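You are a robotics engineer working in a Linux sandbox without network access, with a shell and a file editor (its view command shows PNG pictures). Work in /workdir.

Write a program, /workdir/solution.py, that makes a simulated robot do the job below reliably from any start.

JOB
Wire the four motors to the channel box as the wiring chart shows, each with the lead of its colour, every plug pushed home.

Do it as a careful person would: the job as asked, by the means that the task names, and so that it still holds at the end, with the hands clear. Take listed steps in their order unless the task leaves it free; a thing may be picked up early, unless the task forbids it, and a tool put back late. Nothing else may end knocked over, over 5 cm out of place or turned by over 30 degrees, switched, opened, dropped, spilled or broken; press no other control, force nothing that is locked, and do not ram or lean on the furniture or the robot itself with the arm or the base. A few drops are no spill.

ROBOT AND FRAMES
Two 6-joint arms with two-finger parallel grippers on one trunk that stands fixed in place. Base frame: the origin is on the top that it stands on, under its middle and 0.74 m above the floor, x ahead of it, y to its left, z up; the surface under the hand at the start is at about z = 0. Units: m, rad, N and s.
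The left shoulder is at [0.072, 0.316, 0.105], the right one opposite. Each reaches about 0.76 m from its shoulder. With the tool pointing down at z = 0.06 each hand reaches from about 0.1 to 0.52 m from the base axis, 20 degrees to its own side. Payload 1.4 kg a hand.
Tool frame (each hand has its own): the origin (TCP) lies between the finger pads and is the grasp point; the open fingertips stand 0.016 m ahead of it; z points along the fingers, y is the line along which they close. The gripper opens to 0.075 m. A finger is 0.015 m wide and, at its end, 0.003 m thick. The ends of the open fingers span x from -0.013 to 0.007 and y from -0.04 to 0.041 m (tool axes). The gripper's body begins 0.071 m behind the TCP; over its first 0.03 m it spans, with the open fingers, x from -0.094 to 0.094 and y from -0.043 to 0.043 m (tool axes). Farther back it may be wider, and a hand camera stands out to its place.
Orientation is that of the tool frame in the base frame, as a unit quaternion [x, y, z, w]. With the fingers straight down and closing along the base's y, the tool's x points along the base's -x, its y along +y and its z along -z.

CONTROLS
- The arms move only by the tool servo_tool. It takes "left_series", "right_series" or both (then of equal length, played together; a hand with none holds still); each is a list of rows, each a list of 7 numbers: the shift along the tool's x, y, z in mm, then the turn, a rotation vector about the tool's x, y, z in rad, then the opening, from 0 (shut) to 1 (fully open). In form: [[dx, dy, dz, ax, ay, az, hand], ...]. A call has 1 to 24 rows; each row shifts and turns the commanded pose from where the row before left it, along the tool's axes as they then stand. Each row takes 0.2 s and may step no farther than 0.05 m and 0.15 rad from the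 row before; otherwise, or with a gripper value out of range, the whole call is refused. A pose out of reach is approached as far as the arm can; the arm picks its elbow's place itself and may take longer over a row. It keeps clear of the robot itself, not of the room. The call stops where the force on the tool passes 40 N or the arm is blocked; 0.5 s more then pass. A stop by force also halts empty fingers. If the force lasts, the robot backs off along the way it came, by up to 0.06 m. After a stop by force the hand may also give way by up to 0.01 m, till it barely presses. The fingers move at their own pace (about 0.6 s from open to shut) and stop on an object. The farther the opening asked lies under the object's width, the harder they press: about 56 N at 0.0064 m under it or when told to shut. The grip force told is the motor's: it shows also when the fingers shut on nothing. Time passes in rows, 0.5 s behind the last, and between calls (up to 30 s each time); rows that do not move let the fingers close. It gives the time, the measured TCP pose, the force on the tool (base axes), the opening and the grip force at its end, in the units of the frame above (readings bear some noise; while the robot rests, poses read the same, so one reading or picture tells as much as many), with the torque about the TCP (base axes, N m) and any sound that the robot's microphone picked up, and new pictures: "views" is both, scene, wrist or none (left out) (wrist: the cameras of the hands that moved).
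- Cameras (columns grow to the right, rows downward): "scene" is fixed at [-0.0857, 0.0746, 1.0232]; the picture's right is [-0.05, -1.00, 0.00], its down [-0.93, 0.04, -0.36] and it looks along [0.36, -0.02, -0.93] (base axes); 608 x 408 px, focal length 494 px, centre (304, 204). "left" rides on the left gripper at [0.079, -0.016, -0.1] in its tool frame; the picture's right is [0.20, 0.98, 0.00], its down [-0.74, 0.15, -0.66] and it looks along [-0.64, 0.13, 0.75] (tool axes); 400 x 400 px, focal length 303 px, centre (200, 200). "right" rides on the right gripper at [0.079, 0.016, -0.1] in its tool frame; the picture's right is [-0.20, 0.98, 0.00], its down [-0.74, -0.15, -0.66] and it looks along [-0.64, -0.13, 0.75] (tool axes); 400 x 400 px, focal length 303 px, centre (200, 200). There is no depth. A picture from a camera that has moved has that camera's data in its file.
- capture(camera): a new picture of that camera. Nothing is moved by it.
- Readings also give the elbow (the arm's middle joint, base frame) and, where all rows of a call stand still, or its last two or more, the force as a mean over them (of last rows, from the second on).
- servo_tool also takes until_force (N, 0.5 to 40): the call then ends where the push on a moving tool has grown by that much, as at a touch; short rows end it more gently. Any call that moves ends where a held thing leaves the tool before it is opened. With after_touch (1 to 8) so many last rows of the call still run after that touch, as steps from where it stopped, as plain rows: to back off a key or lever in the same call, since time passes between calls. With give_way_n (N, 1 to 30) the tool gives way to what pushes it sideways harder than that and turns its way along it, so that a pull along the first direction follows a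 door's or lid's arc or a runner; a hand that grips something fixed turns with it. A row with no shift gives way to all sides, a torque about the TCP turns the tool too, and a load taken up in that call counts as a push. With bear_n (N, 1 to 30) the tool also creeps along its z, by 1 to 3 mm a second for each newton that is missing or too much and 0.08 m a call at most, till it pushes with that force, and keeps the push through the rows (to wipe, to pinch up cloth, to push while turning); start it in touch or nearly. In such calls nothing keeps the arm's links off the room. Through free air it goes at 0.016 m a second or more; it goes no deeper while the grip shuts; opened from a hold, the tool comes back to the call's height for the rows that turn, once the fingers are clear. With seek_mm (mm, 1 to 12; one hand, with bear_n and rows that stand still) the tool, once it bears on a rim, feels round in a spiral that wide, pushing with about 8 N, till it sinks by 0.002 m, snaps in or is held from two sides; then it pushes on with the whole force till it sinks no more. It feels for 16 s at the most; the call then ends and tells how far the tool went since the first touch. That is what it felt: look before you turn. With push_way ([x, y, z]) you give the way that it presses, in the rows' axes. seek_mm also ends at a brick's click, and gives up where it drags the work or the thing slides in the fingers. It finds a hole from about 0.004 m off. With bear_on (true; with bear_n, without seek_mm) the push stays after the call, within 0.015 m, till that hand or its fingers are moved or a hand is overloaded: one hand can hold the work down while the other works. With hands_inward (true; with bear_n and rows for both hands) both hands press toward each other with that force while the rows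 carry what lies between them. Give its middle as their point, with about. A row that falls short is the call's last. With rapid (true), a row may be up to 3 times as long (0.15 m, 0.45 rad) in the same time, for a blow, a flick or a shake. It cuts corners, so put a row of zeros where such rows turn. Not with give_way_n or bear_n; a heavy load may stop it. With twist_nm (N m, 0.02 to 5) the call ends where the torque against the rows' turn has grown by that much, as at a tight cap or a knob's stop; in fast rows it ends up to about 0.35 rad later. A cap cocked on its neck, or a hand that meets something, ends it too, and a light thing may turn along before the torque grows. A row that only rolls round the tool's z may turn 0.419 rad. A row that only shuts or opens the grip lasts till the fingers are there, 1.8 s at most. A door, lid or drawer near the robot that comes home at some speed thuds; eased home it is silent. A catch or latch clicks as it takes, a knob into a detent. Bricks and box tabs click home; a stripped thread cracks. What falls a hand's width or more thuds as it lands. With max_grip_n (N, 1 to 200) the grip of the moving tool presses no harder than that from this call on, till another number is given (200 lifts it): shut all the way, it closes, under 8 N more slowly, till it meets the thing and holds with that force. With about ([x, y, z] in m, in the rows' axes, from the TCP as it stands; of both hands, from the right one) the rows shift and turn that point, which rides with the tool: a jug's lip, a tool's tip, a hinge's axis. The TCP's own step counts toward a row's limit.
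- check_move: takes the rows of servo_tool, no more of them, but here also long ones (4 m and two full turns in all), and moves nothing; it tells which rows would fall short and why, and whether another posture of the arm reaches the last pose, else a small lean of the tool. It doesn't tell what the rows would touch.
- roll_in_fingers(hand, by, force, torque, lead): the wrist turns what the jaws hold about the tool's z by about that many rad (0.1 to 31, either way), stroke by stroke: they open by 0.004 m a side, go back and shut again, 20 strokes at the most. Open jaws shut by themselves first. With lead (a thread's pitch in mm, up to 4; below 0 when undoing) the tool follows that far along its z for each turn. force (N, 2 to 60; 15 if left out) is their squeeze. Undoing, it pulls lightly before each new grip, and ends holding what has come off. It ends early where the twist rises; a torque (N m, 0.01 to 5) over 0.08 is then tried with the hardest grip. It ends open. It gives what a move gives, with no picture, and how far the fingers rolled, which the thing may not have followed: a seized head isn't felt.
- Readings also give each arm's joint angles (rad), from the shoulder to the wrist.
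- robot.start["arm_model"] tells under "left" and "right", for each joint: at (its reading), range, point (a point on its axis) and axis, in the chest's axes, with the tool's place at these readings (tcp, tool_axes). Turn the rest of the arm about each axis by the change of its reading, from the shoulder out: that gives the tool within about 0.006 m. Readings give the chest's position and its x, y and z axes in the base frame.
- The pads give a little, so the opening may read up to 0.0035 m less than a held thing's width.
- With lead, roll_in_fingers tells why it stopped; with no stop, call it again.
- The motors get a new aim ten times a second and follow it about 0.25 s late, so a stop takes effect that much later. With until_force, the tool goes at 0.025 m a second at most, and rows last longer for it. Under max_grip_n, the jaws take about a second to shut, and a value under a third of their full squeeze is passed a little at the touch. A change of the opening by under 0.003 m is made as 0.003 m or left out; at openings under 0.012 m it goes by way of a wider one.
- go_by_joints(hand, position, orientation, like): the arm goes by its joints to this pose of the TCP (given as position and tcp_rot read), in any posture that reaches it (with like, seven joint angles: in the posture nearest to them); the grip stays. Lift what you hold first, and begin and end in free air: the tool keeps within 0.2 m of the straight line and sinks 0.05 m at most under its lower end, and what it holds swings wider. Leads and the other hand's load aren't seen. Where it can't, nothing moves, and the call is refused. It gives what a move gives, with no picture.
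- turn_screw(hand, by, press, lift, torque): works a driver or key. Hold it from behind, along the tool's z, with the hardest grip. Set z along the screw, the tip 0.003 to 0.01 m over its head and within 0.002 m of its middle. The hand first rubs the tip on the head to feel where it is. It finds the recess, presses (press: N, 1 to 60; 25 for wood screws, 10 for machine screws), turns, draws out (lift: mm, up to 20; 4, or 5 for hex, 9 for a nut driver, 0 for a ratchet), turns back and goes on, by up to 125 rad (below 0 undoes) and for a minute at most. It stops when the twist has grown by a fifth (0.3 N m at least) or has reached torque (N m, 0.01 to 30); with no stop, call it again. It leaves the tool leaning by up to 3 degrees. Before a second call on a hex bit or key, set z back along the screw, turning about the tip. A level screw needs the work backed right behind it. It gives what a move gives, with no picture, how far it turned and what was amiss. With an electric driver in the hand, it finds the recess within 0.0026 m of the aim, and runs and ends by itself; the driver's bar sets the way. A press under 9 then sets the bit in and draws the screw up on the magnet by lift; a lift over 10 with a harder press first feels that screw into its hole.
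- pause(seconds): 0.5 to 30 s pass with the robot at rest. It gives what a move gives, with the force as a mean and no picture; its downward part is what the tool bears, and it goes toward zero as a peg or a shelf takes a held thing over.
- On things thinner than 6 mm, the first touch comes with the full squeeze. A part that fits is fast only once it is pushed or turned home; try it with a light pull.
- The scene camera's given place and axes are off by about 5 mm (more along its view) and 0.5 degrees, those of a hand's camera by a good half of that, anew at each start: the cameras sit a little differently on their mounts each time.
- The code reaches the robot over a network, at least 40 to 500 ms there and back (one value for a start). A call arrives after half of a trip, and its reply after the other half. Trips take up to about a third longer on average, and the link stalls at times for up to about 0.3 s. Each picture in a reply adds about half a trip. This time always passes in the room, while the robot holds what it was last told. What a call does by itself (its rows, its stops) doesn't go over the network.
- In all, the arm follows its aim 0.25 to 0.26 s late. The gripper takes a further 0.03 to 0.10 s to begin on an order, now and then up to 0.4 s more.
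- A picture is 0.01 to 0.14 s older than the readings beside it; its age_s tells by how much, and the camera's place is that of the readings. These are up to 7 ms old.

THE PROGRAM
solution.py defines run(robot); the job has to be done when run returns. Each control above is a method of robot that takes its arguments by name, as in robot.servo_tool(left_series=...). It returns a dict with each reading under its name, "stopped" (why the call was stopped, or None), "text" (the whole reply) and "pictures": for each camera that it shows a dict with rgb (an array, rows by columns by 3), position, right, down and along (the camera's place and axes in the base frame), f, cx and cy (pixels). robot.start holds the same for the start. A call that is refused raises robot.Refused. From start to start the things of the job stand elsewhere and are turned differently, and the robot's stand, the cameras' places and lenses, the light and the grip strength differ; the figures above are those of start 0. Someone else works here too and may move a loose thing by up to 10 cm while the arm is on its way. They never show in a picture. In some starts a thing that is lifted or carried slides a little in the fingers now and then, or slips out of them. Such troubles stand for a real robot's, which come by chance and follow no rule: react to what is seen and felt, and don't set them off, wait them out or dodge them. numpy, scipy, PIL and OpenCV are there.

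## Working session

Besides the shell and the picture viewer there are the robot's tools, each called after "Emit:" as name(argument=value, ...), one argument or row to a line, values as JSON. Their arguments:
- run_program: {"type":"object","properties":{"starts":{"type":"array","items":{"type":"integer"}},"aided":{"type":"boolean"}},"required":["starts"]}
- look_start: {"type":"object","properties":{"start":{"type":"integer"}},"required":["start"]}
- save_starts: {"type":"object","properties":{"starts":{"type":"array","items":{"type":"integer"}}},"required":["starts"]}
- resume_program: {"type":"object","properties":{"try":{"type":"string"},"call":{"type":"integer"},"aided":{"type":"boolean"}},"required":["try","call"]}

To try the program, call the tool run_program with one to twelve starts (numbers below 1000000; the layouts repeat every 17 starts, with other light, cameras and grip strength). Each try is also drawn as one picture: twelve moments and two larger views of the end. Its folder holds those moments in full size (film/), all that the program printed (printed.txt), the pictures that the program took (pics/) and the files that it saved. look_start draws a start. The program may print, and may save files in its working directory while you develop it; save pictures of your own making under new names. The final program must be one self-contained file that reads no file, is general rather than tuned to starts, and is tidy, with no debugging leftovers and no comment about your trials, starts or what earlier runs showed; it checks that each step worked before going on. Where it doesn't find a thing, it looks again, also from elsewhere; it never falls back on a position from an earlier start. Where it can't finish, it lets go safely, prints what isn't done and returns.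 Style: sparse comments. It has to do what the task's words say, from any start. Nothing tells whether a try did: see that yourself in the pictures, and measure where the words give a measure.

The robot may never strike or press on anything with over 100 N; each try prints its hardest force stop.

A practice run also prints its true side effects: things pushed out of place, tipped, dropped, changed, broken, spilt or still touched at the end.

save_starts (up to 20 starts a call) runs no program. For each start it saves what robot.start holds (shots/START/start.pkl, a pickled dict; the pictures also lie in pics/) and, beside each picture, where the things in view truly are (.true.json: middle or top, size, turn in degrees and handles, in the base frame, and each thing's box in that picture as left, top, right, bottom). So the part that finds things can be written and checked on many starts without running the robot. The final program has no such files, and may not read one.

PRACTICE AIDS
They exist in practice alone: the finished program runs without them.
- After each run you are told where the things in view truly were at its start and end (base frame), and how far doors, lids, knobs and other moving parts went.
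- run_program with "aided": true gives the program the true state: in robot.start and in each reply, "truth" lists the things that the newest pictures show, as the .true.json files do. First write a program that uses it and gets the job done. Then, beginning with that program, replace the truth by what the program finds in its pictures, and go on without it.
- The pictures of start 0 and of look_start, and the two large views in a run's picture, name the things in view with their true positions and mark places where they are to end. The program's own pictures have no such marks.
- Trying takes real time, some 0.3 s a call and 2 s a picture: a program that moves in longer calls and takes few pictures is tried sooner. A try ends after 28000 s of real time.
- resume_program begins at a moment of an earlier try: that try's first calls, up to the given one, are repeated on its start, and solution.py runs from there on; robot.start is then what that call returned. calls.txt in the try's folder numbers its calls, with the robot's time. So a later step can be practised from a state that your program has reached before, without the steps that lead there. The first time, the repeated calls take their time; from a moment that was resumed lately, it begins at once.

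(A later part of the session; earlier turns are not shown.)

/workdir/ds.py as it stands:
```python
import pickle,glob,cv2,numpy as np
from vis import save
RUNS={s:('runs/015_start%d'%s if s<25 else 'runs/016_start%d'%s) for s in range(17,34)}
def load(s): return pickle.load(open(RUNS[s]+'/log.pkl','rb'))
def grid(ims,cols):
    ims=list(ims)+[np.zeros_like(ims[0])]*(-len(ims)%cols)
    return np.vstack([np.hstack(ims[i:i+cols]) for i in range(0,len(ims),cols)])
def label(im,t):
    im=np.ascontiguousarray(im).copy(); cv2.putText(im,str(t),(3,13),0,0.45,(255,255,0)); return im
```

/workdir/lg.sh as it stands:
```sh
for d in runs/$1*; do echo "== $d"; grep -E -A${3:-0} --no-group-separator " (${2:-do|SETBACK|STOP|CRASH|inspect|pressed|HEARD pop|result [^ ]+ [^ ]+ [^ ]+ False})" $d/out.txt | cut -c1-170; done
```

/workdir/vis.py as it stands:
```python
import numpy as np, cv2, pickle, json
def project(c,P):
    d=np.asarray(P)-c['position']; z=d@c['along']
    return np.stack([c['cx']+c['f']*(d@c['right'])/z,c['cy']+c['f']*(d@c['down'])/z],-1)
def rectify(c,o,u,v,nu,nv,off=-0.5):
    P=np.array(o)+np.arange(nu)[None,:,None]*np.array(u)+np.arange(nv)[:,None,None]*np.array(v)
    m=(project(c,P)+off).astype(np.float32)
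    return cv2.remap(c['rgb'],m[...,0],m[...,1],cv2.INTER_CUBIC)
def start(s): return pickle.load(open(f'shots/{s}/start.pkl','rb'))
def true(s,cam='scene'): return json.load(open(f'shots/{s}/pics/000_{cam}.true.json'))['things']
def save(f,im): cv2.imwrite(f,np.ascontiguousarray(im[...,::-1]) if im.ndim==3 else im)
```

```bash
cd /workdir && cat src/c_vision.py src/d_rig.py
```

```text
# ---------------------------------------------------------------- pictures and outlines

def camera_pose(data):
    axes = np.transpose([data["right"], data["down"], data["along"]])
    return frame(data["position"], Rotation.from_matrix(axes).as_matrix())


def nudged(T, x):
    """T shifted by x[:3] and turned about its own origin by x[3:]."""
    return frame(T[:3, 3] + x[:3], rot(x[3:]) @ T[:3, :3])


def corners(low, high):
    return np.array([(x, y, z) for x in (low[0], high[0]) for y in (low[1], high[1]) for z in (low[2], high[2])])


def sample(image, uv):
    return map_coordinates(image, [uv[..., 1], uv[..., 0]], order=1, mode="nearest")


def disc(radius):
    return cv2.getStructuringElement(cv2.MORPH_ELLIPSE, (2 * radius + 1, 2 * radius + 1))


def finger_parts(gap):
    """Convex pieces of the two fingers, in the tool frame."""
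    knee = [(5.7, 0, -10.7), (5.7, 7.4, -10.7), (-15, 0, 5.6)]
    tip = knee + [(5.7, 0, 16), (5.7, 2.7, 16), (-5.1, 0, 16)]
    shank = knee + [(5.7, 25.1, -53), (5.7, 25.1, -72), (5.7, 0, -72), (-51, 0, -47.5)]
    return [(np.array(part) * 1e-3 + [0, gap / 2, 0]) * [1, side, 1] for side in (1, -1) for part in (tip, shank)]


class Picture:
    def __init__(self, data, pose=None):
        rgb = cv2.GaussianBlur(data["rgb"].astype(np.float32), (0, 0), 0.6)
        self.grey = rgb.mean(2)
        lit = (self.grey > np.percentile(self.grey, 45)) & (rgb.max(2) < 250)
        self.rgb = rgb / np.median(rgb[lit] / self.grey[lit, None], 0)
        self.f, self.centre = data["f"], np.array([data["cx"], data["cy"]]) - 0.5
        self.pose = camera_pose(data) if pose is None else pose
        self.free = np.ones(self.grey.shape, np.float32)

    def pixels(self, points):
        """Pixels of points given in the camera's frame."""
        return points[..., :2] / np.maximum(points[..., 2:], 0.01) * self.f + self.centre

    def project(self, points):
        return self.pixels(apply(inverse(self.pose), points))

    def on_plane(self, uv, z):
        rays = np.c_[(uv - self.centre) / self.f, np.ones(len(uv))] @ self.pose[:3, :3].T
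        return self.pose[:3, 3] + rays * (z - self.pose[2, 3]) / np.minimum(rays[:, 2:], -0.02)

    def shows(self, uv):
        inside = (uv > 2).all(-1) & (uv < np.array(self.grey.shape[::-1]) - 3).all(-1)
        return inside & (sample(self.free, uv) > 0.9)

    def area(self, T, parts, margin):
        """The pixels of convex parts; T leads from their frame to the camera's."""
        mask = np.zeros(self.grey.shape, np.uint8)
        for part in parts:
            hull = cv2.convexHull(np.round(self.pixels(apply(T, part)) * 8).astype(np.int32))
            cv2.fillConvexPoly(mask, hull, 1, shift=3)
        return cv2.dilate(mask, disc(margin)) > 0

    def cover(self, T, parts, margin=2):
        self.free = self.free * ~self.area(T, parts, margin)

    def chroma(self, colour):
        k = ("red", "green", "blue").index(colour)
        return self.rgb[..., k] - np.delete(self.rgb, k, 2).max(2)

    def tint(self, colour):
        """How strongly each pixel leans to red, green or blue, whatever its brightness."""
        return self.chroma(colour) / (self.rgb.max(2) + 12)

    def silhouette(self, T, parts, spacing):
        """Points on the outline of convex parts, with its outward normals in the picture."""
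        corner_uv = [self.pixels(apply(T, part)).astype(np.float32) for part in parts]
        hulls = [cv2.convexHull(uv, returnPoints=False)[:, 0] for uv in corner_uv]
        points, normals = [], []
        for part, uv, hull in zip(parts, corner_uv, hulls):
            others = [other[order] for other, order in zip(corner_uv, hulls) if other is not uv]
            for i, j in zip(hull, np.roll(hull, -1)):
                along = uv[j] - uv[i]
                length = np.linalg.norm(along)
                if length < 1.5:
                    continue
                normal, count = np.array([along[1], -along[0]]) / length, int(length / spacing) + 1
                for t in (np.arange(count) + 0.5) / count:
                    outside = (uv[i] + along * t + normal * 1.5).tolist()
                    if all(cv2.pointPolygonTest(other, outside, False) < 0 for other in others):
                        points.append(part[i] + (part[j] - part[i]) * t)
                        normals.append(normal)
        return np.reshape(points, (-1, 3)), np.reshape(normals, (-1, 2))


class OutlineFit:
    """Fits a model's edges to a picture.

    place(x) leads from the model's frame to the camera's, and x has the covariance spread.
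    marks(T) gives points on the model's edges, the ways in which image rises there, and their errors in pixels.
    All edges may lie up to about BLOOM pixels toward their dark or bright side.
    """
    BLOOM = 0.3

    def __init__(self, picture, image, place, marks, spread, least_rise):
        self.picture, self.image, self.place, self.marks = picture, image, place, marks
        self.spread, self.least_rise = spread, least_rise
        self.x = np.zeros(len(spread))

    @property
    def pose(self):
        return self.picture.pose @ self.place(self.x)

    def lay(self, x):
        T = self.place(x)
        points, normals, errors = self.marks(T)
        return points, self.picture.pixels(apply(T, points)), normals, errors

    def slopes(self, points, uv):
        moved = [self.picture.pixels(apply(self.place(self.x + step), points)) for step in 1e-5 * np.eye(len(self.x))]
        return (np.stack(moved, -1) - uv[..., None]) / 1e-5

    def search(self, span, trials):
        """Finds a first guess by sliding a number of likely outlines over the picture."""
        smooth = cv2.GaussianBlur(self.image, (0, 0), 1.5)
        gy, gx = np.gradient(smooth)
        rises = [np.pad(np.clip((gx * np.cos(a) + gy * np.sin(a)) / self.least_rise, -1, 1) * self.picture.free, span)
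                 for a in np.arange(12) * np.pi / 6]
        random, best, size = np.random.default_rng(0), -np.inf, 2 * span + 1
        for trial in range(trials):
            x = random.multivariate_normal(np.zeros(len(self.x)), self.spread) * (trial > 0)
            if trial > 0.6 * trials:
                x = 0.95 * self.x + 0.3 * x
            points, uv, normals, _ = self.lay(x)
            inside = (uv > 0).all(1) & (uv < np.array(self.image.shape[::-1]) - 1).all(1)
            ways = np.round(np.arctan2(normals[:, 1], normals[:, 0]) * 6 / np.pi).astype(int) % 12
            score = np.zeros((size, size), np.float32)
            for (u, v), way in zip(np.round(uv[inside]).astype(int), ways[inside]):
                score += rises[way][v:v + size, u:u + size]
            if inside.any() and score.max() > best:
                best, self.x = score.max(), x
                found = points[inside], uv[inside], np.array(np.unravel_index(score.argmax(), score.shape)[::-1]) - span
        if best > -np.inf:
            for _ in range(3):
                uv = self.picture.pixels(apply(self.place(self.x), found[0]))
                J = self.slopes(found[0], uv).reshape(-1, len(self.x))
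                weight = np.linalg.inv(self.spread) * len(uv)
                miss = (found[1] + found[2] - uv).ravel()
                self.x = self.x + np.linalg.solve(J.T @ J + weight, J.T @ miss - weight @ self.x)
        return self

    def edges(self, uv, normals, reach):
        steps = np.arange(-reach - 2, reach + 2.01, 0.25)
        line = uv[:, None] + normals[:, None] * steps[:, None]
        values, clear = sample(self.image, line), self.picture.shows(line)
        rise, steps = (values[:, 8:] - values[:, :-8]) * (clear[:, 8:] & clear[:, :-8]), steps[4:-4]
        peak = (rise * (1 - 0.3 * (steps / reach) ** 2) * (abs(steps) <= reach)).argmax(1)
        top = rise[np.arange(len(uv)), peak]
        weight = np.maximum(rise - 0.6 * top[:, None], 0) * (abs(steps - steps[peak, None]) <= 2)
        return (weight * steps).sum(1) / (weight.sum(1) + 1e-9), top > self.least_rise

    def refine(self, reaches):
        """Afterwards seen counts the marks in view, and share tells how many of them lie on an edge."""
        prior = block_diag(np.linalg.inv(self.spread), self.BLOOM ** -2)
        for reach in reaches:
            points, uv, normals, errors = self.lay(self.x)
            shown = self.picture.shows(uv + 1.5 * normals) & self.picture.shows(uv - 1.5 * normals)
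            points, uv, normals, errors = points[shown], uv[shown], normals[shown], errors[shown]
            offsets, found = self.edges(uv, normals, reach)
            J, step = np.c_[(self.slopes(points, uv) * normals[..., None]).sum(1), np.ones(len(uv))], np.zeros(len(prior))
            for _ in range(6):
                miss = (offsets - J @ step) / np.maximum(errors, reach / 3)
                weight = found / np.maximum(errors, reach / 4) ** 2 / (1 + miss ** 2)
                normal = J.T @ (weight[:, None] * J) + prior
                step = np.linalg.solve(normal, J.T @ (weight * offsets) - prior[:, :-1] @ self.x)
            self.x = self.x + step[:-1]
        self.points, self.misses, self.bloom = points, np.where(found, offsets - J @ step, np.inf), step[-1]
        self.seen, self.remaining = len(points), np.linalg.inv(normal)[:-1, :-1]
        self.share = (abs(self.misses) < 0.7 + errors / 2).sum() / max(self.seen, 1)
        return self


class HandCamera:
    """The camera of an arm, with its place on the hand measured from the outline of the fingers."""
    RAIL = corners((-0.05, -0.1, -0.08), (0.012, 0.1, -0.066))

    def __init__(self, arm, start):
        self.arm = arm
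        self.mount = inverse(arm.read_pose) @ camera_pose(start["pictures"][arm.hand])
        self.spread = np.diag([0.004] * 3 + [0.004] * 3) ** 2
        self.sightings = 0

    def measure_mount(self, picture):
        def marks(T):
            points, normals = picture.silhouette(T, finger_parts(self.arm.gap), 5)
            low = points[:, 2] > -0.04
            return points[low], normals[low], np.full(low.sum(), 0.7)

        fit = OutlineFit(picture, np.sqrt(picture.grey), lambda x: inverse(nudged(self.mount, x)), marks,
                         self.spread, 0.4)
        fit = fit.refine((3, 2, 2)) if self.sightings else fit.search(24, 12).refine((6, 4, 3, 2, 2))
        if fit.share > 0.7:
            self.mount, self.spread = nudged(self.mount, fit.x), fit.remaining + 1e-8 * np.eye(6)
            self.sightings += 1

    def look(self):
        self.arm.send([], rest=1, views="wrist")
        picture = Picture(self.arm.reply["pictures"][self.arm.hand])
        if self.sightings < 3 and self.arm.gap > 0.06:
            self.measure_mount(picture)
        picture.pose = self.arm.pose @ self.mount
        picture.cover(inverse(self.mount), finger_parts(self.arm.gap) + [self.RAIL], 1 if self.sightings else 12)
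        return picture


# ---------------------------------------------------------------- the rig

class Rig:
    """Keeps the rig's pose and the offsets of the arms' joint readings, both measured from pictures of the rig.

    The rig's frame has its origin on the table under the middle of the socket face, with x into the sockets.
    """
    SOCKETS = {"FAN": 0.205, "LEFT": 0.13, "1": 0.06, "2": 0.02, "3": -0.02, "4": -0.06, "RIGHT": -0.13, "WINCH": -0.205}
    SOCKET_HEIGHT, SOCKET_RADIUS = 0.028, 0.003
    PLATE = np.array([(0.0007, -0.245, 0.0002), (0.085, 0.245, 0.012)])
    BOXES = np.array([[(0.0007, y - 0.0297, 0.0135), (0.07, y + 0.0297, 0.0465)] for y in (0.205, 0.13, -0.13, -0.205)]
                     + [[(0.0007, -0.0857, 0.0138), (0.074, 0.0857, 0.0545)]])
    JOINT_ERRORS = np.radians([0.8, 0.8, 0.8, 2.5, 2.5, 2.5])
    VIEW_ERRORS = np.array([0.001] * 3 + [0.006] * 3)

    def __init__(self, arms):
        self.arms, self.place, self.taken = arms, np.zeros(3), set()
        self.known, self.lost = False, True
        self.spread = np.diag(np.r_[self.JOINT_ERRORS, self.JOINT_ERRORS, 0, 0, 0]) ** 2
        self.edges = self.list_edges()

    @property
    def pose(self):
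        return flat(self.place[0], self.place[1], 0, self.place[2])

    def socket(self, name):
        return np.array([0, self.SOCKETS[name], self.SOCKET_HEIGHT])

    def seat(self, name):
        return frame(self.socket(name) - [Plug.HALF[0], 0, 0])

    def list_edges(self):
        """Rows of point, direction, brighter side, error in pixels and socket number."""
        rows = []

        def edge(a, b, bright, error):
            a, b = np.array(a), np.array(b)
            count = int(np.linalg.norm(b - a) / 0.009) + 1
            rows.extend([*(a + (b - a) * t), *(b - a), *bright, error, -1] for t in np.arange(1, count + 1) / (count + 1))

        for (front, right, low), (back, left, top) in self.BOXES:
            edge((front, right, low), (front, left, low), UP, 1.5)
            edge((front, right, top), (front, left, top), UP, 0.7)
            for y, inward in ((right, 1), (left, -1)):
                edge((front, y, low), (front, y, top), (0, inward, 0), 1.5)
                edge((front, y, top), (back, y, top), (0, inward, 0), 1.2)
        (front, right, low), (_, left, top) = self.PLATE
        edge((front, right, low), (front, left, low), -UP, 0.9)
        for y in (right, left):
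            edge((front, y, low), (front, y, top), (0, y, 0), 1.5)
        for k, name in enumerate(self.SOCKETS):
            for a in np.arange(10) * np.pi / 5:
                out = np.array([0, np.cos(a), np.sin(a)])
                rows.append([*(self.socket(name) + out * self.SOCKET_RADIUS), 0, -out[2], out[1], *out, 0.5, k])
        return np.array(rows)

    def marks(self, picture, T):
        taken = [k for k, name in enumerate(self.SOCKETS) if name in self.taken]
        rows = self.edges[~np.isin(self.edges[:, 10], taken)]
        sight = inverse(T)[:3, 3] - rows[:, :3] + 1e-9
        entry = (self.BOXES[:, None] + [[0.001], [-0.001]] - rows[None, :, None, :3]) / sight[None, :, None]
        near, far = entry.min(2).max(2), entry.max(2).min(2)
        rows = rows[~((near < far) & (far > 0)).any(0) & (apply(T, rows[:, :3])[:, 2] > 0.04)]
        uv, along, bright = (picture.pixels(apply(T, rows[:, :3] + 1e-4 * way)) for way in (0, rows[:, 3:6], rows[:, 6:9]))
        normals = (along - uv)[:, ::-1] * [1, -1]
        normals *= (np.sign(((bright - uv) * normals).sum(1)) / (np.linalg.norm(normals, axis=1) + 1e-12))[:, None]
        return rows[:, :3], normals, rows[:, 9]

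    def doubt(self, shift, turn):
        self.spread[12:, 12:] += np.diag([shift, shift, turn]) ** 2

    def match(self, arm, picture, span, trials):
        """Fits the rig's edges; also tells how the view depends on the joint offsets and on the rig's place."""
        eye, expected, rig = picture.pose[:3, 3], picture.pose, self.pose
        for name in self.taken:
            picture.cover(inverse(expected) @ rig @ self.seat(name), Plug.PARTS, 4)
        _, points, axes = arm.kin.chain(arm.q + arm.offset)
        first, H = 6 * HANDS.index(arm.hand), np.zeros((6, 15))
        H[:, first:first + 6] = np.vstack([np.cross(axes, eye - points).T, axes.T])
        H[:2, 12:14] = -np.eye(2)
        H[:, 14] = -np.r_[np.cross(UP, eye - rig[:3, 3]), UP]
        fit = OutlineFit(picture, np.sqrt(picture.grey), lambda x: inverse(nudged(expected, x)) @ rig,
                         lambda T: self.marks(picture, T), H @ self.spread @ H.T + np.diag(self.VIEW_ERRORS ** 2), 0.3)
        if span:
            fit.search(span, trials)
        fit.refine((6, 4, 3, 2, 2))
        on_sockets = np.hypot(fit.points[:, 0], fit.points[:, 2] - self.SOCKET_HEIGHT) < 1.01 * self.SOCKET_RADIUS
        if fit.seen < 30 or (on_sockets.sum() > 5 and np.median(abs(fit.misses[on_sockets])) > 1.5):
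            fit.share = 0
        return fit, H

    def accept(self, picture, fit, H):
        gain = self.spread @ H.T @ np.linalg.inv(fit.spread)
        change = gain @ fit.x
        self.spread = self.spread - gain @ (fit.spread - fit.remaining) @ gain.T
        for k, hand in enumerate(HANDS):
            self.arms[hand].offset = self.arms[hand].offset + change[6 * k:6 * k + 6]
        self.place = self.place + change[12:]
        picture.pose, self.known, self.lost = self.pose @ inverse(fit.place(fit.x)), True, False

    def measure(self, arm, picture, span=0, trials=1, least=0.55):
        """Corrects the picture's pose, the rig's and the arm's offsets; False if the rig is not where expected."""
        fit, H = self.match(arm, picture, span, trials)
        note('rig', fit)
        if fit.share >= least:
            self.accept(picture, fit, H)
        return fit.share >= least

    def guesses(self, picture):
        """Where the rig may stand, judged by patches with the pale green of the channel box."""
        tint = picture.tint("green")
        pale = (tint > 0.08) & (tint < 0.33) & (picture.grey > 0.5 * np.median(picture.grey)) & (picture.free > 0)
        pale = cv2.morphologyEx(pale.astype(np.uint8), cv2.MORPH_OPEN, disc(2))
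        count, labels = cv2.connectedComponents(cv2.morphologyEx(pale, cv2.MORPH_CLOSE, disc(2)))
        found = []
        for k in range(1, count):
            points = picture.on_plane(np.argwhere(labels == k)[:, ::-1], 0.016)
            front, aside = np.percentile(points[:, 0], 4), np.median(points[points[:, 0] <= np.median(points[:, 0]), 1])
            if len(points) > 100 and 0.2 < front < 0.55 and abs(aside) < 0.5:
                found.append((len(points), front, aside))
        return [np.array([x, y, 0.0]) for _, x, y in sorted(found, reverse=True)]

    def find(self, arm, picture):
        """Looks for the rig anywhere in the picture."""
        before, matches = (self.place, self.spread.copy()), []
        self.spread[12:], self.spread[:, 12:] = 0, 0
        self.doubt(0.02, 0.05)
        for guess in self.guesses(picture)[:1]:
            for aside in (0, 0.03, -0.03, 0.06, -0.06):
                self.place = guess + [0, aside, 0]
                matches.append((self.place, *self.match(arm, picture, 30, 30)))
        if not any(fit.share > 0.72 and fit.seen > 100 for _, fit, _ in matches):
            self.place, self.spread = before
            return False
        self.place, fit, H = max(matches, key=lambda match: match[1].share * match[1].seen ** 0.5)
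        self.accept(picture, fit, H)
        return True
```

```bash
cd /workdir && cat src/e_plug.py; cat off.py; cat ed.py
```

```text
# ---------------------------------------------------------------- plugs and the chart

COLOURS = ("red", "black", "green", "blue")


def cone(*rings):
    turns = np.arange(12) * np.pi / 6
    return np.array([(x, radius * np.cos(a), radius * np.sin(a)) for x, radius in rings for a in turns])


class Plug:
    """A plug's frame lies in the middle of its body, with x toward the pin."""
    HALF = np.array([0.0126, 0.0058, 0.0058])
    TIP = np.array([0.0215, 0, 0])
    BODY = np.vstack([corners(-half, half) for half in HALF - 0.0012 * (1 - np.eye(3))])
    PARTS = [BODY, cone((-0.0126, 0.004), (-0.0238, 0.0024)), cone((-0.0238, 0.0019), (-0.036, 0.0019))]
    LYING = (0.004, 0.004, 0.002, 0.15, 0.07, 0.2)


def colour_mask(picture, colour):
    if colour != "black":
        return (picture.tint(colour) > 0.24) & (picture.free > 0)
    around = cv2.morphologyEx(picture.grey, cv2.MORPH_CLOSE, np.ones((61, 61), np.uint8))
    return (picture.grey < 0.58 * around) & (np.ptp(picture.rgb, axis=2) < 0.3 * picture.grey + 6) & (picture.free > 0)


def plug_outline(picture, colour, pose, errors, spacing=2.5):
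    """Prepares the fit of a plug that is expected at pose, with errors along and about its own axes."""
    def marks(T):
        points, normals = picture.silhouette(T, Plug.PARTS, spacing)
        firm = points[:, 0] > -0.035
        return points[firm], -normals[firm], np.where(points[firm, 0] < -0.024, 2.5, 0.6)

    if colour == "black":
        image = -4 * np.log(picture.rgb.max(2) + 5)
    else:
        image = picture.chroma(colour) / 15
    expected = inverse(picture.pose) @ pose
    return OutlineFit(picture, image, lambda x: expected @ frame(x[:3], rot(x[3:])), marks, np.diag(errors) ** 2, 0.45)


def fit_lying(picture, colour, poses, span):
    """The best fit of a lying plug near one of the poses, either way round."""
    fits = [plug_outline(picture, colour, pose @ flat(0, 0, 0, turn), Plug.LYING).search(span, 12).refine((5, 3, 2, 2))
            for pose in poses for turn in (0, np.pi)]
    return max(fits, key=lambda fit: fit.share)


def find_plugs(picture, colour, wanted):
    """Poses of the plugs of one colour that lie on the table, at points for which wanted is true."""
    mask = colour_mask(picture, colour)
    points = picture.on_plane(np.argwhere(mask)[:, ::-1], Plug.HALF[2])
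    ranges = apply(inverse(picture.pose), points)[:, 2]
    radii = cv2.distanceTransform(mask.astype(np.uint8), cv2.DIST_L2, 5)[mask] * ranges / picture.f
    left, found = (radii > 0.0042) & (ranges < 0.42) & wanted(points), []
    while left.any():
        k = np.argmax(radii * left)
        left &= np.linalg.norm(points - points[k], axis=1) > max(0.014, 2 * radii[k])
        if radii[k] > 0.012:
            continue
        span = int(0.012 * picture.f / ranges[k])
        rough = [plug_outline(picture, colour, flat(*points[k], yaw), (0.003, 0.003, 1e-4, 1e-3, 1e-3, 1.0)).search(span, 30)
                 for yaw in (0, np.pi)]
        fit = fit_lying(picture, colour, [fit.pose for fit in rough], span // 2)
        note('plugfit', fit, colour)
        if fit.share > 0.72 and fit.seen > 22:
            left &= np.linalg.norm(apply(inverse(fit.pose), points) / [2, 1, 1], axis=1) > 0.012
            if all(np.linalg.norm(fit.pose[:3, 3] - other[:3, 3]) > 0.01 for other in found):
                found.append(fit.pose)
    return found


def clutter(picture, plugs=()):
    """Points of the table that leads cover, apart from the given plugs, and the area of each."""
    mask = np.any([colour_mask(picture, colour) for colour in COLOURS], 0)
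    for plug in plugs:
        mask &= ~picture.area(inverse(picture.pose) @ plug, Plug.PARTS, 3)
    points = picture.on_plane(np.argwhere(mask)[:, ::-1], 0.004)
    return points, (apply(inverse(picture.pose), points)[:, 2] / picture.f) ** 2


def crowding(plug, points, areas):
    """How much lies where the fingers would go, in lengths of cord."""
    x, y, _ = apply(inverse(plug), points).T
    return areas[(abs(x) < 0.018) & (abs(y) < 0.02)].sum() / 0.004


def read_chart(picture):
    """The two sockets of each colour, from the row of eight dots at which the chart's wires end; else None."""
    darkest = picture.rgb.min(2)
    ink = (darkest < 0.62 * cv2.morphologyEx(darkest, cv2.MORPH_CLOSE, disc(9))) & (picture.free > 0)
    fine = cv2.resize(ink.astype(np.float32), None, fx=2, fy=2, interpolation=cv2.INTER_CUBIC) > 0.5
    thickness = cv2.distanceTransform(fine.astype(np.uint8), cv2.DIST_L2, 5) / 2
    tints = {colour: picture.tint(colour) for colour in COLOURS if colour != "black"}
    for radius in np.arange(4.4, 2.3, -0.2):
        dots = cv2.connectedComponentsWithStats((thickness > radius).astype(np.uint8))[3][1:] / 2 - 0.25
        dots = dots[np.argsort(-dots @ picture.pose[1, :2])]
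        for first, last in itertools.combinations(range(len(dots)), 2):
            along, between = dots[last] - dots[first], dots[first:last + 1]
            row = between[abs((between - dots[first]) @ [along[1], -along[0]]) < 2 * np.linalg.norm(along)]
            if len(row) != len(Rig.SOCKETS):
                continue
            wiring = {colour: [] for colour in COLOURS}
            for name, dot in zip(Rig.SOCKETS, row):
                strength, colour = max((sample(tint, dot[None])[0], colour) for colour, tint in tints.items())
                wiring[colour if strength > 0.16 else "black"].append(name)
            if all(sorted(name.isdigit() for name in ends) == [False, True] for ends in wiring.values()):
                return wiring
    return None
import glob
for f in sorted(glob.glob('src/[a-h]_*.py')): exec(compile(open(f).read(),f,'exec'))
from ds import *
def note(*a): pass
import time
np.set_printoptions(suppress=True,linewidth=200,precision=2)
class Fake:
    def __init__(s,start): s.start=start
    def servo_tool(s,**k): return s.next
def setup(L):
    R=Fake(L[0]); arms={h:Arm(R,h) for h in HANDS}; cams={h:HandCamera(arms[h],L[0]) for h in HANDS}
    return R,arms,cams,Rig(arms)
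def draw(fit,k=1):
    p=fit.picture; im=cv2.resize(np.clip(p.rgb*(0.6+0.4*p.free[...,None])*1.2,0,255).astype(np.uint8),None,fx=k,fy=k,interpolation=cv2.INTER_CUBIC)
    for uv,m in zip(p.pixels(apply(fit.place(fit.x),fit.points)),fit.misses): cv2.circle(im,tuple(np.round(((uv+.5)*k-.5)*8).astype(int)),6,(255,255,0) if abs(m)<1.2 else (255,0,0),-1,cv2.LINE_AA,3)
    return im[::-1,::-1]
def sub(path,old,new,count=1):
    path='/workdir/src/'+path; s=open(path).read(); assert old in s,(path,old); open(path,'w').write(s.replace(old,new,count))
def between(path,start,end,new):
    path='/workdir/src/'+path; s=open(path).read(); i=s.index(start); j=s.index(end,i+1) if end else len(s); open(path,'w').write(s[:i]+new+s[j:])
```

```bash
cd /workdir && sh lg.sh 024_start39 | head -40; grep -n "option" runs/024_start39/out.txt | tail -5; grep -B3 -A3 "SETBACK" runs/024_start39/out.txt | head -60 | cut -c1-200
```

```text
== runs/024_start39
25 64 do red WINCH right [249.6 74.7] 90.77
56 114 do red 2 right [209.5 54.3] 81.76
90 171 do black RIGHT right [204.4 23.9] 92.31
126 233 do green 3 left [279.6 396.2] 102.4
158 286 do blue 1 left [182.5 402.3] 88.41
188 336 do green FAN left [250.1 340.0] 67.02
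231 418 do black 4 right [129.2 -16.6] 126.6
286 526 SETBACK no free way was found
309 583 SETBACK no free way was found
332 640 SETBACK no free way was found
355 697 SETBACK no free way was found
378 754 SETBACK no free way was found
401 811 SETBACK no free way was found
424 868 SETBACK no free way was found
447 925 SETBACK no free way was found
469 980 SETBACK no free way was found
492 1037 SETBACK no free way was found
515 1095 SETBACK no free way was found
537 1150 SETBACK no free way was found
560 1207 SETBACK no free way was found
583 1264 SETBACK no free way was found
606 1322 SETBACK no free way was found
629 1379 SETBACK no free way was found
651 1434 SETBACK no free way was found
674 1492 SETBACK no free way was found
697 1549 SETBACK no free way was found
720 1606 SETBACK no free way was found
743 1664 SETBACK no free way was found
765 1719 SETBACK no free way was found
788 1776 SETBACK no free way was found
810 1832 SETBACK no free way was found
833 1888 SETBACK no free way was found
856 1946 SETBACK no free way was found
879 2003 SETBACK no free way was found
901 2058 SETBACK no free way was found
923 2113 SETBACK no free way was found
945 2169 SETBACK no free way was found
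967 2224 SETBACK no free way was found
990 2281 SETBACK no free way was found
765:979 2256 option blue LEFT [139.8 402.0 6.2] 91.83 0 [] -0.5594
771:990 2281 option blue LEFT [141.4 399.2 5.7] 90.9 4.308 [] -0.3933
776:996 2297 option blue LEFT [137.2 408.7 5.8] 91.49 0 [] -0.5489
780:1002 2313 option blue LEFT [139.6 402.0 6.1] 92.16 0 [] -0.5584
786:1013 2338 option blue LEFT [141.8 399.3 5.4] 91.11 4.103 [] -0.4032
286 526 rig #139 share 0.92 seen 99 bloom -0.23 x [-0.4 -0.3  0.7] [-0.6 -0.2 -0.1]
286 526 plugfit #140 share 0.88 seen 77 bloom 0.01 x [ 0.6  0.  -0.2] [ 2.7 -0.3  0.3] blue [143.0 399.1 5.6]
286 526 option blue LEFT [143.0 399.1 5.6] 90.57 4.188 [] -0.4047
286 526 SETBACK no free way was found
289 534 rig #141 share 0.84 seen 151 bloom -0.13 x [ 0.3 -0.6  0.3] [ 0.1 -0.  -0.1]
292 542 rig #142 share 0.00 seen 15 bloom 0.17 x [ 1.  -0.3 -0.1] [-0.2 -0.3 -0.2]
292 542 plugfit #143 share 0.98 seen 52 bloom 0.03 x [ 0.9  0.3 -0. ] [10.2 -1.3 -0.2] blue [138.8 407.9 5.8]
--
309 583 rig #150 share 0.92 seen 103 bloom -0.22 x [-0.3 -0.2  0.6] [-0.5 -0.2 -0.2]
309 583 plugfit #151 share 0.88 seen 78 bloom 0.06 x [ 0.6 -0.3 -0.3] [ 3.8  1.  -0.6] blue [143.0 399.1 5.5]
309 583 option blue LEFT [143.0 399.1 5.5] 89.94 3.759 [] -0.4217
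309 583 SETBACK no free way was found
312 592 rig #152 share 0.80 seen 153 bloom -0.14 x [ 0.3 -0.3  0.4] [ 0.1 -0.  -0.1]
315 599 rig #153 share 0.00 seen 15 bloom 0.22 x [ 1.  -0.2 -0. ] [-0.2 -0.4 -0.2]
315 599 plugfit #154 share 0.98 seen 54 bloom 0.09 x [ 2.  -0.4  0.2] [ 8.9 -2.1 -1.3] blue [138.4 408.0 6.0]
--
332 640 rig #161 share 0.91 seen 98 bloom -0.25 x [-0.4 -0.3  0.6] [-0.7 -0.2 -0.2]
332 640 plugfit #162 share 0.88 seen 78 bloom -0.03 x [ 0.2  0.1 -0.4] [ 2.  -0.5 -0. ] blue [142.7 399.4 5.5]
332 640 option blue LEFT [142.7 399.4 5.5] 90.72 4.641 [] -0.3853
332 640 SETBACK no free way was found
335 649 rig #163 share 0.84 seen 152 bloom -0.00 x [ 0.4 -0.   0.2] [ 0.  -0.  -0.1]
338 656 rig #164 share 0.00 seen 14 bloom 0.24 x [ 0.7 -0.3 -0.2] [-0.2 -0.3 -0.2]
338 656 plugfit #165 share 1.00 seen 54 bloom 0.04 x [1.1 0.2 0.1] [10.  -2.1 -0.3] blue [139.0 407.4 5.9]
--
355 697 rig #172 share 0.90 seen 99 bloom -0.22 x [-0.4 -0.3  0.6] [-0.6 -0.2 -0.2]
355 697 plugfit #173 share 0.92 seen 76 bloom 0.04 x [-0.  -0.4 -0.6] [ 4.   0.2 -1.5] blue [142.7 399.0 5.2]
355 697 option blue LEFT [142.7 399.0 5.2] 90.41 4.301 [] -0.3989
355 697 SETBACK no free way was found
358 706 rig #174 share 0.83 seen 151 bloom -0.07 x [ 0.2 -0.1  0.2] [ 0.  -0.  -0.1]
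361 713 rig #175 share 0.00 seen 14 bloom 0.18 x [ 0.7 -0.3 -0.1] [-0.2 -0.3 -0.2]
361 713 plugfit #176 share 1.00 seen 53 bloom 0.12 x [0.9 0.2 0.1] [ 6.3 -1.9 -0.5] blue [138.7 407.3 5.9]
--
378 754 rig #183 share 0.89 seen 99 bloom -0.21 x [-0.3 -0.3  0.5] [-0.7 -0.1 -0.2]
378 754 plugfit #184 share 0.90 seen 78 bloom 0.07 x [ 0.1 -0.2 -0.5] [ 4.6  0.9 -1.8] blue [142.6 399.0 5.3]
378 754 option blue LEFT [142.6 399.0 5.3] 90.15 4.597 [] -0.3864
378 754 SETBACK no free way was found
381 763 rig #185 share 0.85 seen 154 bloom -0.03 x [ 0.2 -0.1  0.3] [ 0.1 -0.1 -0.1]
384 770 rig #186 share 0.00 seen 15 bloom 0.24 x [ 0.7 -0.3 -0.2] [-0.2 -0.3 -0.2]
384 770 plugfit #187 share 0.96 seen 54 bloom 0.10 x [ 2.  -0.1  0.1] [ 8.1 -1.9 -0.6] blue [138.4 407.9 5.9]
--
401 811 rig #194 share 0.93 seen 99 bloom -0.19 x [-0.4 -0.2  0.5] [-0.5 -0.2 -0.2]
401 811 plugfit #195 share 0.89 seen 75 bloom 0.03 x [ 0.2 -0.2 -0.4] [ 3.4 -0.5  0.4] blue [142.5 399.1 5.4]
401 811 option blue LEFT [142.5 399.1 5.4] 90.93 3.697 [] -0.4222
401 811 SETBACK no free way was found
404 820 rig #196 share 0.83 seen 152 bloom -0.05 x [ 0.1 -0.1  0.1] [ 0.   0.  -0.2]
407 827 rig #197 share 0.00 seen 15 bloom 0.21 x [ 0.7 -0.2 -0.1] [-0.2 -0.3 -0.1]
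407 827 plugfit #198 share 0.98 seen 54 bloom 0.07 x [ 2.4 -0.   0.6] [10.6 -2.6 -0.4] blue [138.6 407.2 6.4]
--
424 868 rig #205 share 0.89 seen 99 bloom -0.22 x [-0.3 -0.2  0.5] [-0.6 -0.2 -0.2]
424 868 plugfit #206 share 0.91 seen 78 bloom -0.06 x [ 0.  -0.1  0.1] [ 1.3 -0.1  0.4] blue [142.1 399.3 5.9]
424 868 option blue LEFT [142.1 399.3 5.9] 90.79 3.508 [] -0.4282
424 868 SETBACK no free way was found
427 876 rig #207 share 0.83 seen 151 bloom -0.10 x [ 0.1 -0.5  0.1] [ 0.  -0.  -0.1]
430 884 rig #208 share 0.00 seen 15 bloom 0.19 x [ 0.7 -0.4 -0.1] [-0.2 -0.3 -0.2]
430 884 plugfit #209 share 1.00 seen 54 bloom 0.06 x [1.6 0.6 0.1] [ 9.6 -2.4 -1.5] blue [138.3 408.0 5.9]
--
447 925 rig #216 share 0.88 seen 99 bloom -0.22 x [-0.4 -0.2  0.5] [-0.6 -0.2 -0.2]
447 925 plugfit #217 share 0.90 seen 78 bloom 0.00 x [-0.  -0.2 -0.6] [ 2.1  0.6 -1.1] blue [142.6 399.3 5.2]
447 925 option blue LEFT [142.6 399.3 5.2] 90.24 3.378 [] -0.4352
447 925 SETBACK no free way was found
```

```bash
cd /workdir && ls runs/024_start39 runs/024_start39/film | head -40; sed -n 1,12p runs/024_start39/out.txt | cut -c1-200; grep -n "option blue" runs/024_start39/out.txt | head -20 | cut -c1-160; cat ds.py | head -40; python - <<'E'
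import json,glob
for f in sorted(glob.glob('shots/5/pics/*scene*.true.json')):
    d=json.load(open(f))
    print(json.dumps(d)[:2500])
E
```

```text
runs/024_start39:
calls.txt
film
film.png
fits.pkl
out.txt
pics
printed.txt
replies.txt
solution.py

runs/024_start39/film:
00_0s.png
01_44s.png
02_123s.png
03_194s.png
04_378s.png
05_583s.png
06_802s.png
07_988s.png
08_1357s.png
09_1672s.png
10_2168s.png
11_2343s.png
9 19 rig #0 share 0.84 seen 190 bloom -0.07 x [3.5 2.1 2.1] [-1.  -0.8 -0.3]
11 26 rig #1 share 0.90 seen 143 bloom -0.23 x [-0.3 -0.3 -0.4] [-0.1 -0.3  0.1]
13 32 rig #2 share 0.86 seen 226 bloom -0.18 x [0.9 0.4 0.6] [-0.6 -0.3 -0.3]
15 38 wiring {'red': ['2', 'WINCH'], 'black': ['4', 'RIGHT'], 'green': ['FAN', '3'], 'blue': ['LEFT', '1']} [0.342 0.136 0.021]
19 49 rig #3 share 0.95 seen 264 bloom -0.10 x [-8.1  4.   0.4] [ 1.  -0.   0.7]
21 53 rig #4 share 0.90 seen 176 bloom -0.09 x [ 0.3 -0.6  1.1] [-0.2 -0.4  0.4]
23 58 rig #5 share 0.88 seen 168 bloom -0.03 x [ 1.5  2.  -0.2] [ 0.6 -0.1 -0.1]
25 64 rig #6 share 0.94 seen 241 bloom 0.01 x [0.8 0.3 0.3] [-0.5 -0.  -0.2]
25 64 plugfit #7 share 1.00 seen 58 bloom 0.11 x [ 0.2 -1.  -0.1] [-5.4 -1.2 -0. ] red [249.6 74.7 5.7]
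25 64 plugfit #8 share 1.00 seen 58 bloom 0.05 x [ 0.1 -1.2  0. ] [-2.5 -3.1 -2.8] red [209.4 74.0 5.8]
25 64 option red WINCH [249.6 74.7 5.7] 90.77 0 ['right'] -0.9985
25 64 option red 2 [249.6 74.7 5.7] 90.77 0 ['right'] -0.9785
133:126 233 option blue 1 [142.3 405.0 5.7] 88.04 0 [] -0.5691
134:126 233 option blue LEFT [142.3 405.0 5.7] 88.04 0 [] -0.5491
135:126 233 option blue 1 [182.6 403.6 5.6] 88.24 0 ['left'] -0.7302
136:126 233 option blue LEFT [182.6 403.6 5.6] 88.24 0 ['left'] -0.7102
175:158 286 option blue 1 [142.3 404.1 6.0] 88.35 0 [] -0.569
176:158 286 option blue LEFT [142.3 404.1 6.0] 88.35 0 [] -0.549
177:158 286 option blue 1 [182.5 402.3 6.0] 88.41 0 ['left'] -0.73
178:158 286 option blue LEFT [182.5 402.3 6.0] 88.41 0 ['left'] -0.71
213:188 336 option blue LEFT [142.6 403.2 5.7] 90.08 0 [] -0.5706
251:222 393 option blue LEFT [139.0 406.2 5.9] 91.35 0 [] -0.556
256:228 410 option blue LEFT [143.1 404.0 5.4] 91.29 0 [] -0.5725
296:269 485 option blue LEFT [139.5 407.2 6.1] 90.67 0 [] -0.5581
300:275 500 option blue LEFT [141.6 402.0 5.7] 91.37 0 [] -0.5662
306:286 526 option blue LEFT [143.0 399.1 5.6] 90.57 4.188 [] -0.4047
311:292 542 option blue LEFT [138.8 407.9 5.8] 91.25 0 [] -0.5553
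315:298 557 option blue LEFT [141.0 402.3 5.6] 91.63 0 [] -0.5638
321:309 583 option blue LEFT [143.0 399.1 5.5] 89.94 3.759 [] -0.4217
326:315 599 option blue LEFT [138.4 408.0 6.0] 90.83 0 [] -0.5534
330:321 614 option blue LEFT [141.2 402.2 6.2] 91.77 0 [] -0.5648
336:332 640 option blue LEFT [142.7 399.4 5.5] 90.72 4.641 [] -0.3853
import pickle,glob,cv2,numpy as np
from vis import save
RUNS={s:('runs/015_start%d'%s if s<25 else 'runs/016_start%d'%s) for s in range(17,34)}
def load(s): return pickle.load(open(RUNS[s]+'/log.pkl','rb'))
def grid(ims,cols):
    ims=list(ims)+[np.zeros_like(ims[0])]*(-len(ims)%cols)
    return np.vstack([np.hstack(ims[i:i+cols]) for i in range(0,len(ims),cols)])
def label(im,t):
    im=np.ascontiguousarray(im).copy(); cv2.putText(im,str(t),(3,13),0,0.45,(255,255,0)); return im
{"time_s": 0.0, "things": [{"name": "blue lead", "centre": [0.159, 0.289, 0.01], "corners": [[0.137, 0.219, 0.021], [0.165, 0.217, 0.006], [0.187, 0.375, 0.006], [0.147, 0.377, 0.006]], "top_z": 0.026, "box": [244, 154, 285, 211]}, {"name": "blue plug", "centre": [0.188, 0.396, 0.006], "size": [0.012, 0.012, 0.046], "yaw": 5.0, "tilt": 90, "foot_top_z": [0.0, 0.012], "box": [247, 145, 253, 156]}, {"name": "red lead", "centre": [0.228, -0.039, 0.005], "corners": [[0.209, 0.049, 0.006], [0.208, -0.107, 0.006], [0.245, -0.107, 0.002], [0.249, 0.049, 0.006]], "top_z": 0.009, "box": [353, 244, 423, 318]}, {"name": "red plug", "centre": [0.209, 0.07, 0.006], "size": [0.012, 0.012, 0.046], "yaw": 20.0, "tilt": 90, "foot_top_z": [0.0, 0.012], "box": [338, 238, 354, 256]}, {"name": "red plug", "centre": [0.249, 0.07, 0.006], "size": [0.012, 0.012, 0.046], "yaw": 9.0, "tilt": 90, "foot_top_z": [0.0, 0.012], "box": [354, 228, 370, 245]}, {"name": "green lead", "centre": [0.283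, 0.279, 0.01], "corners": [[0.25, 0.361, 0.006], [0.279, 0.206, 0.021], [0.306, 0.21, 0.006], [0.289, 0.369, 0.006]], "top_z": 0.026, "box": [279, 136, 342, 181]}, {"name": "green plug", "centre": [0.246, 0.382, 0.006], "size": [0.012, 0.012, 0.046], "yaw": 32.0, "tilt": 90, "foot_top_z": [0.0, 0.012], "box": [265, 135, 281, 147]}, {"name": "green plug", "centre": [0.285, 0.39, 0.006], "size": [0.012, 0.012, 0.046], "yaw": 19.0, "tilt": 90, "foot_top_z": [0.0, 0.012], "box": [277, 126, 293, 137]}, {"name": "black lead", "centre": [0.199, -0.123, 0.009], "corners": [[0.145, -0.052, 0.006], [0.209, -0.194, 0.018], [0.239, -0.183, 0.004], [0.181, -0.035, 0.006]], "top_z": 0.021, "box": [360, 294, 452, 354]}, {"name": "black plug", "centre": [0.136, -0.033, 0.006], "size": [0.012, 0.012, 0.046], "yaw": 46.0, "tilt": 90, "foot_top_z": [0.0, 0.012], "box": [338, 300, 361, 314]}, {"name": "black plug", "centre": [0.173, -0.016, 0.006], "size": [0.012, 0.012, 0.046], "yaw": 50.0, "tilt": 90, "foot_top_z": [0.0, 0.012], "box": [348, 283, 371, 296]}, {"name": "motor test rig", "centre": [0.388, 0.134, 0.045], "size": [0.49, 0.085, 0.09], "yaw": -89.0, "tilt": 0, "foot_top_z": [0.0, 0.09], "box": [309, 91, 497, 278]}, {"name": "wiring chart", "centre": [0.55, 0.142, 0.133], "size": [0.42, 0.193, 0.265], "yaw": -90.0, "tilt": 0, "foot_top_z": [0.0, 0.265], "box": [353, 0, 594, 234]}, {"name": "teal club t-shirt", "centre": [0.269, -0.431, 0.032], "corners": [[0.152, -0.478, 0.008], [0.225, -0.53, 0.002], [
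```

Emit:
look_start(
  start=5,
)

```text
clock: 0.0
left_position: [0.3984, 0.2915, 0.1155]
left_tcp_rot: [-0.003, 1.0, -0.01, -0.002]
left_force: [-1.1, -1.1, 0.0]
left_wrist_torque: [0.0, -0.03, -0.02]
left_finger_gap: 0.0749
left_grasp_force: 0.0
left_joint angles: [0.012, 0.435, 0.0, 1.333, 1.377, 1.55, 0.017]
left_elbow: [0.1909, 0.2978, 0.3438]
right_position: [0.3992, -0.2912, 0.1227]
right_tcp_rot: [0.005, 1.0, 0.011, -0.004]
right_force: [0.0, 0.9, 0.5]
right_wrist_torque: [0.01, -0.05, -0.02]
right_finger_gap: 0.0749
right_grasp_force: 0.1
right_joint angles: [0.012, 0.445, 0.0, 1.29, 1.415, 1.548, 0.019]
right_elbow: [0.194, -0.298, 0.343]
chest position: [0.0001, -0.0, 0.105]
chest axes: [[1.0, 0.0, 0.0], [0.0, 1.0, 0.0], [0.0, 0.0, 1.0]]
pictures: runs/025_start5/pics/000_scene.png, runs/025_start5/pics/000_right.png, runs/025_start5/pics/000_left.png
```

View /workdir/runs/025_start5/pics/000_scene.png

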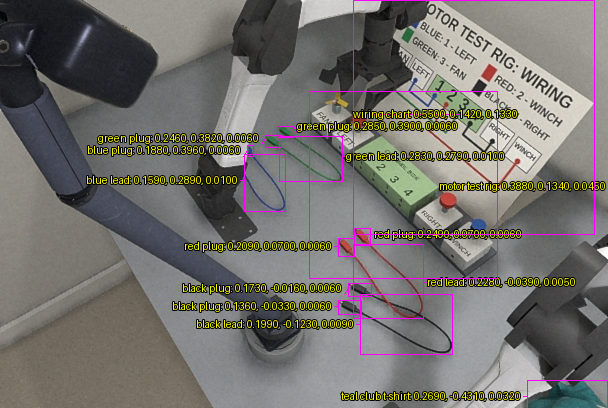

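View /workdir/runs/024_start39/film/05_583s.png

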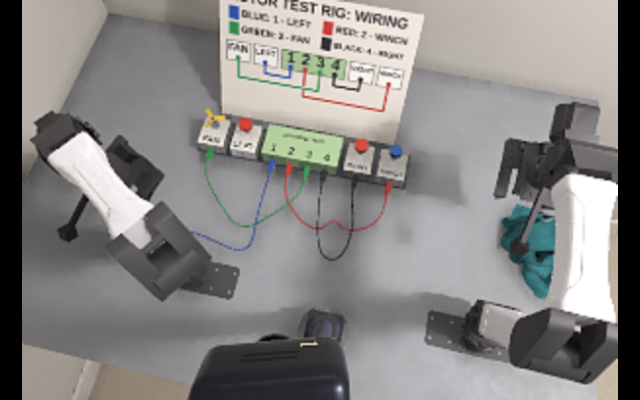

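```bash
cd /workdir && cat t12.py | head -50; python - <<'E'
import json,glob
for s in range(17):
    th={}
    for f in sorted(glob.glob('shots/%d/pics/*.true.json'%s)):
        for t in json.load(open(f))['things']:
            th[(t['name'],tuple(t['centre']))]=t
    rig=[k[1] for k in th if 'rig' in k[0]]
    print(s,'rig',rig[0][:2] if rig else None,' '.join('%s(%.2f,%.2f)'%(k[0][:3],k[1][0],k[1][1]) for k in th if 'plug' in k[0]), '|', [ (k[0],k[1][:2]) for k in th if not any(w in k[0] for w in('plug','lead','rig','chart'))])
E
```

```text
from off import *
from fv import fits
import sys
for run,idx in (('021_start21',(60,66)),('021_start24',(97,))):
    F=fits(run)
    for i in idx:
        f=F[i]; p=Picture(f['data'],f['pose']); p.free=np.unpackbits(f['free']).reshape(400,400).astype(np.float32)
        t=time.time(); r=find_plugs(p,f['info'][0],lambda P:np.linalg.norm(P-(f['pose']@f['T'])[:3,3],axis=1)<0.035)
        print([(np.round(x[:3,3]*1000,1),round(np.degrees(bearing(x)))) for x in r],time.time()-t)
0 rig (0.441, 0.091) blu(0.20,0.40) blu(0.24,0.39) red(0.26,0.09) red(0.30,0.09) gre(0.28,0.41) gre(0.31,0.42) bla(0.24,0.02) bla(0.28,0.02) | [('teal club t-shirt', (0.319, -0.431))]
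1 rig (0.445, 0.05) blu(0.20,0.36) blu(0.24,0.36) red(0.26,-0.06) red(0.30,-0.05) gre(0.27,0.30) gre(0.31,0.30) bla(0.19,0.04) bla(0.23,0.03) | [('teal club t-shirt', (0.319, -0.481))]
2 rig (0.437, 0.104) blu(0.20,0.38) blu(0.24,0.38) red(0.26,0.07) red(0.30,0.07) gre(0.29,0.37) gre(0.33,0.37) bla(0.19,-0.01) bla(0.23,-0.00) | [('teal club t-shirt', (0.319, -0.431))]
3 rig (0.445, 0.2) red(0.26,0.17) red(0.30,0.17) gre(0.29,0.45) gre(0.33,0.46) bla(0.18,0.08) bla(0.22,0.08) | [('teal club t-shirt', (0.319, -0.331))]
4 rig (0.445, 0.2) red(0.25,0.09) red(0.28,0.10) gre(0.28,0.48) gre(0.32,0.48) bla(0.24,0.18) bla(0.28,0.19) | [('teal club t-shirt', (0.319, -0.331))]
5 rig (0.388, 0.134) blu(0.19,0.40) red(0.21,0.07) red(0.25,0.07) gre(0.25,0.38) gre(0.28,0.39) bla(0.14,-0.03) bla(0.17,-0.02) | [('teal club t-shirt', (0.269, -0.431))]
6 rig (0.439, 0.133) blu(0.21,0.36) blu(0.24,0.34) red(0.26,0.07) red(0.30,0.07) gre(0.27,0.41) gre(0.31,0.42) bla(0.18,0.08) bla(0.22,0.08) | [('teal club t-shirt', (0.319, -0.431))]
7 rig (0.445, 0.0) blu(0.20,0.28) blu(0.24,0.28) red(0.26,-0.03) red(0.30,-0.03) gre(0.28,0.18) gre(0.32,0.19) bla(0.18,-0.04) bla(0.22,-0.03) | [('teal club t-shirt', (0.319, -0.531))]
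8 rig None blu(0.20,0.51) blu(0.24,0.51) red(0.25,0.10) red(0.29,0.10) gre(0.29,0.50) gre(0.33,0.51) bla(0.20,0.18) bla(0.24,0.19) | [('teal club t-shirt', (0.319, -0.331))]
9 rig (0.441, 0.038) blu(0.20,0.31) blu(0.24,0.31) red(0.26,-0.03) red(0.30,-0.03) gre(0.29,0.30) gre(0.33,0.28) bla(0.18,-0.01) bla(0.21,-0.04) | [('teal club t-shirt', (0.319, -0.531))]
10 rig (0.439, 0.174) red(0.26,0.12) red(0.30,0.12) gre(0.34,0.40) bla(0.24,0.04) bla(0.28,0.04) | [('teal club t-shirt', (0.319, -0.381))]
11 rig (0.434, 0.134) blu(0.20,0.46) blu(0.24,0.46) red(0.26,0.07) red(0.30,0.07) gre(0.28,0.47) gre(0.32,0.46) bla(0.19,0.09) bla(0.23,0.09) | [('teal club t-shirt', (0.319, -0.381))]
12 rig (0.445, 0.1) blu(0.20,0.37) blu(0.24,0.37) red(0.25,-0.03) red(0.29,-0.01) gre(0.28,0.41) gre(0.32,0.41) bla(0.24,0.08) bla(0.28,0.07) | [('teal club t-shirt', (0.319, -0.431))]
13 rig (0.445, 0.1) blu(0.20,0.40) blu(0.23,0.40) red(0.26,0.07) red(0.30,0.07) gre(0.27,0.39) gre(0.31,0.40) bla(0.18,0.04) bla(0.22,0.03) | [('teal club t-shirt', (0.319, -0.431))]
14 rig (0.442, 0.053) blu(0.20,0.40) blu(0.24,0.40) red(0.26,0.07) red(0.30,0.07) gre(0.27,0.35) gre(0.31,0.35) bla(0.19,-0.04) bla(0.22,-0.02) | [('teal club t-shirt', (0.319, -0.431))]
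15 rig (0.386, 0.064) blu(0.19,0.36) red(0.21,0.02) red(0.25,0.02) gre(0.24,0.32) gre(0.28,0.32) bla(0.14,0.01) bla(0.18,0.00) | [('teal club t-shirt', (0.269, -0.481))]
16 rig (0.435, 0.146) blu(0.20,0.46) blu(0.24,0.46) red(0.26,0.12) red(0.30,0.12) gre(0.30,0.43) gre(0.34,0.44) bla(0.18,0.11) bla(0.22,0.10) | [('teal club t-shirt', (0.319, -0.381))]
```

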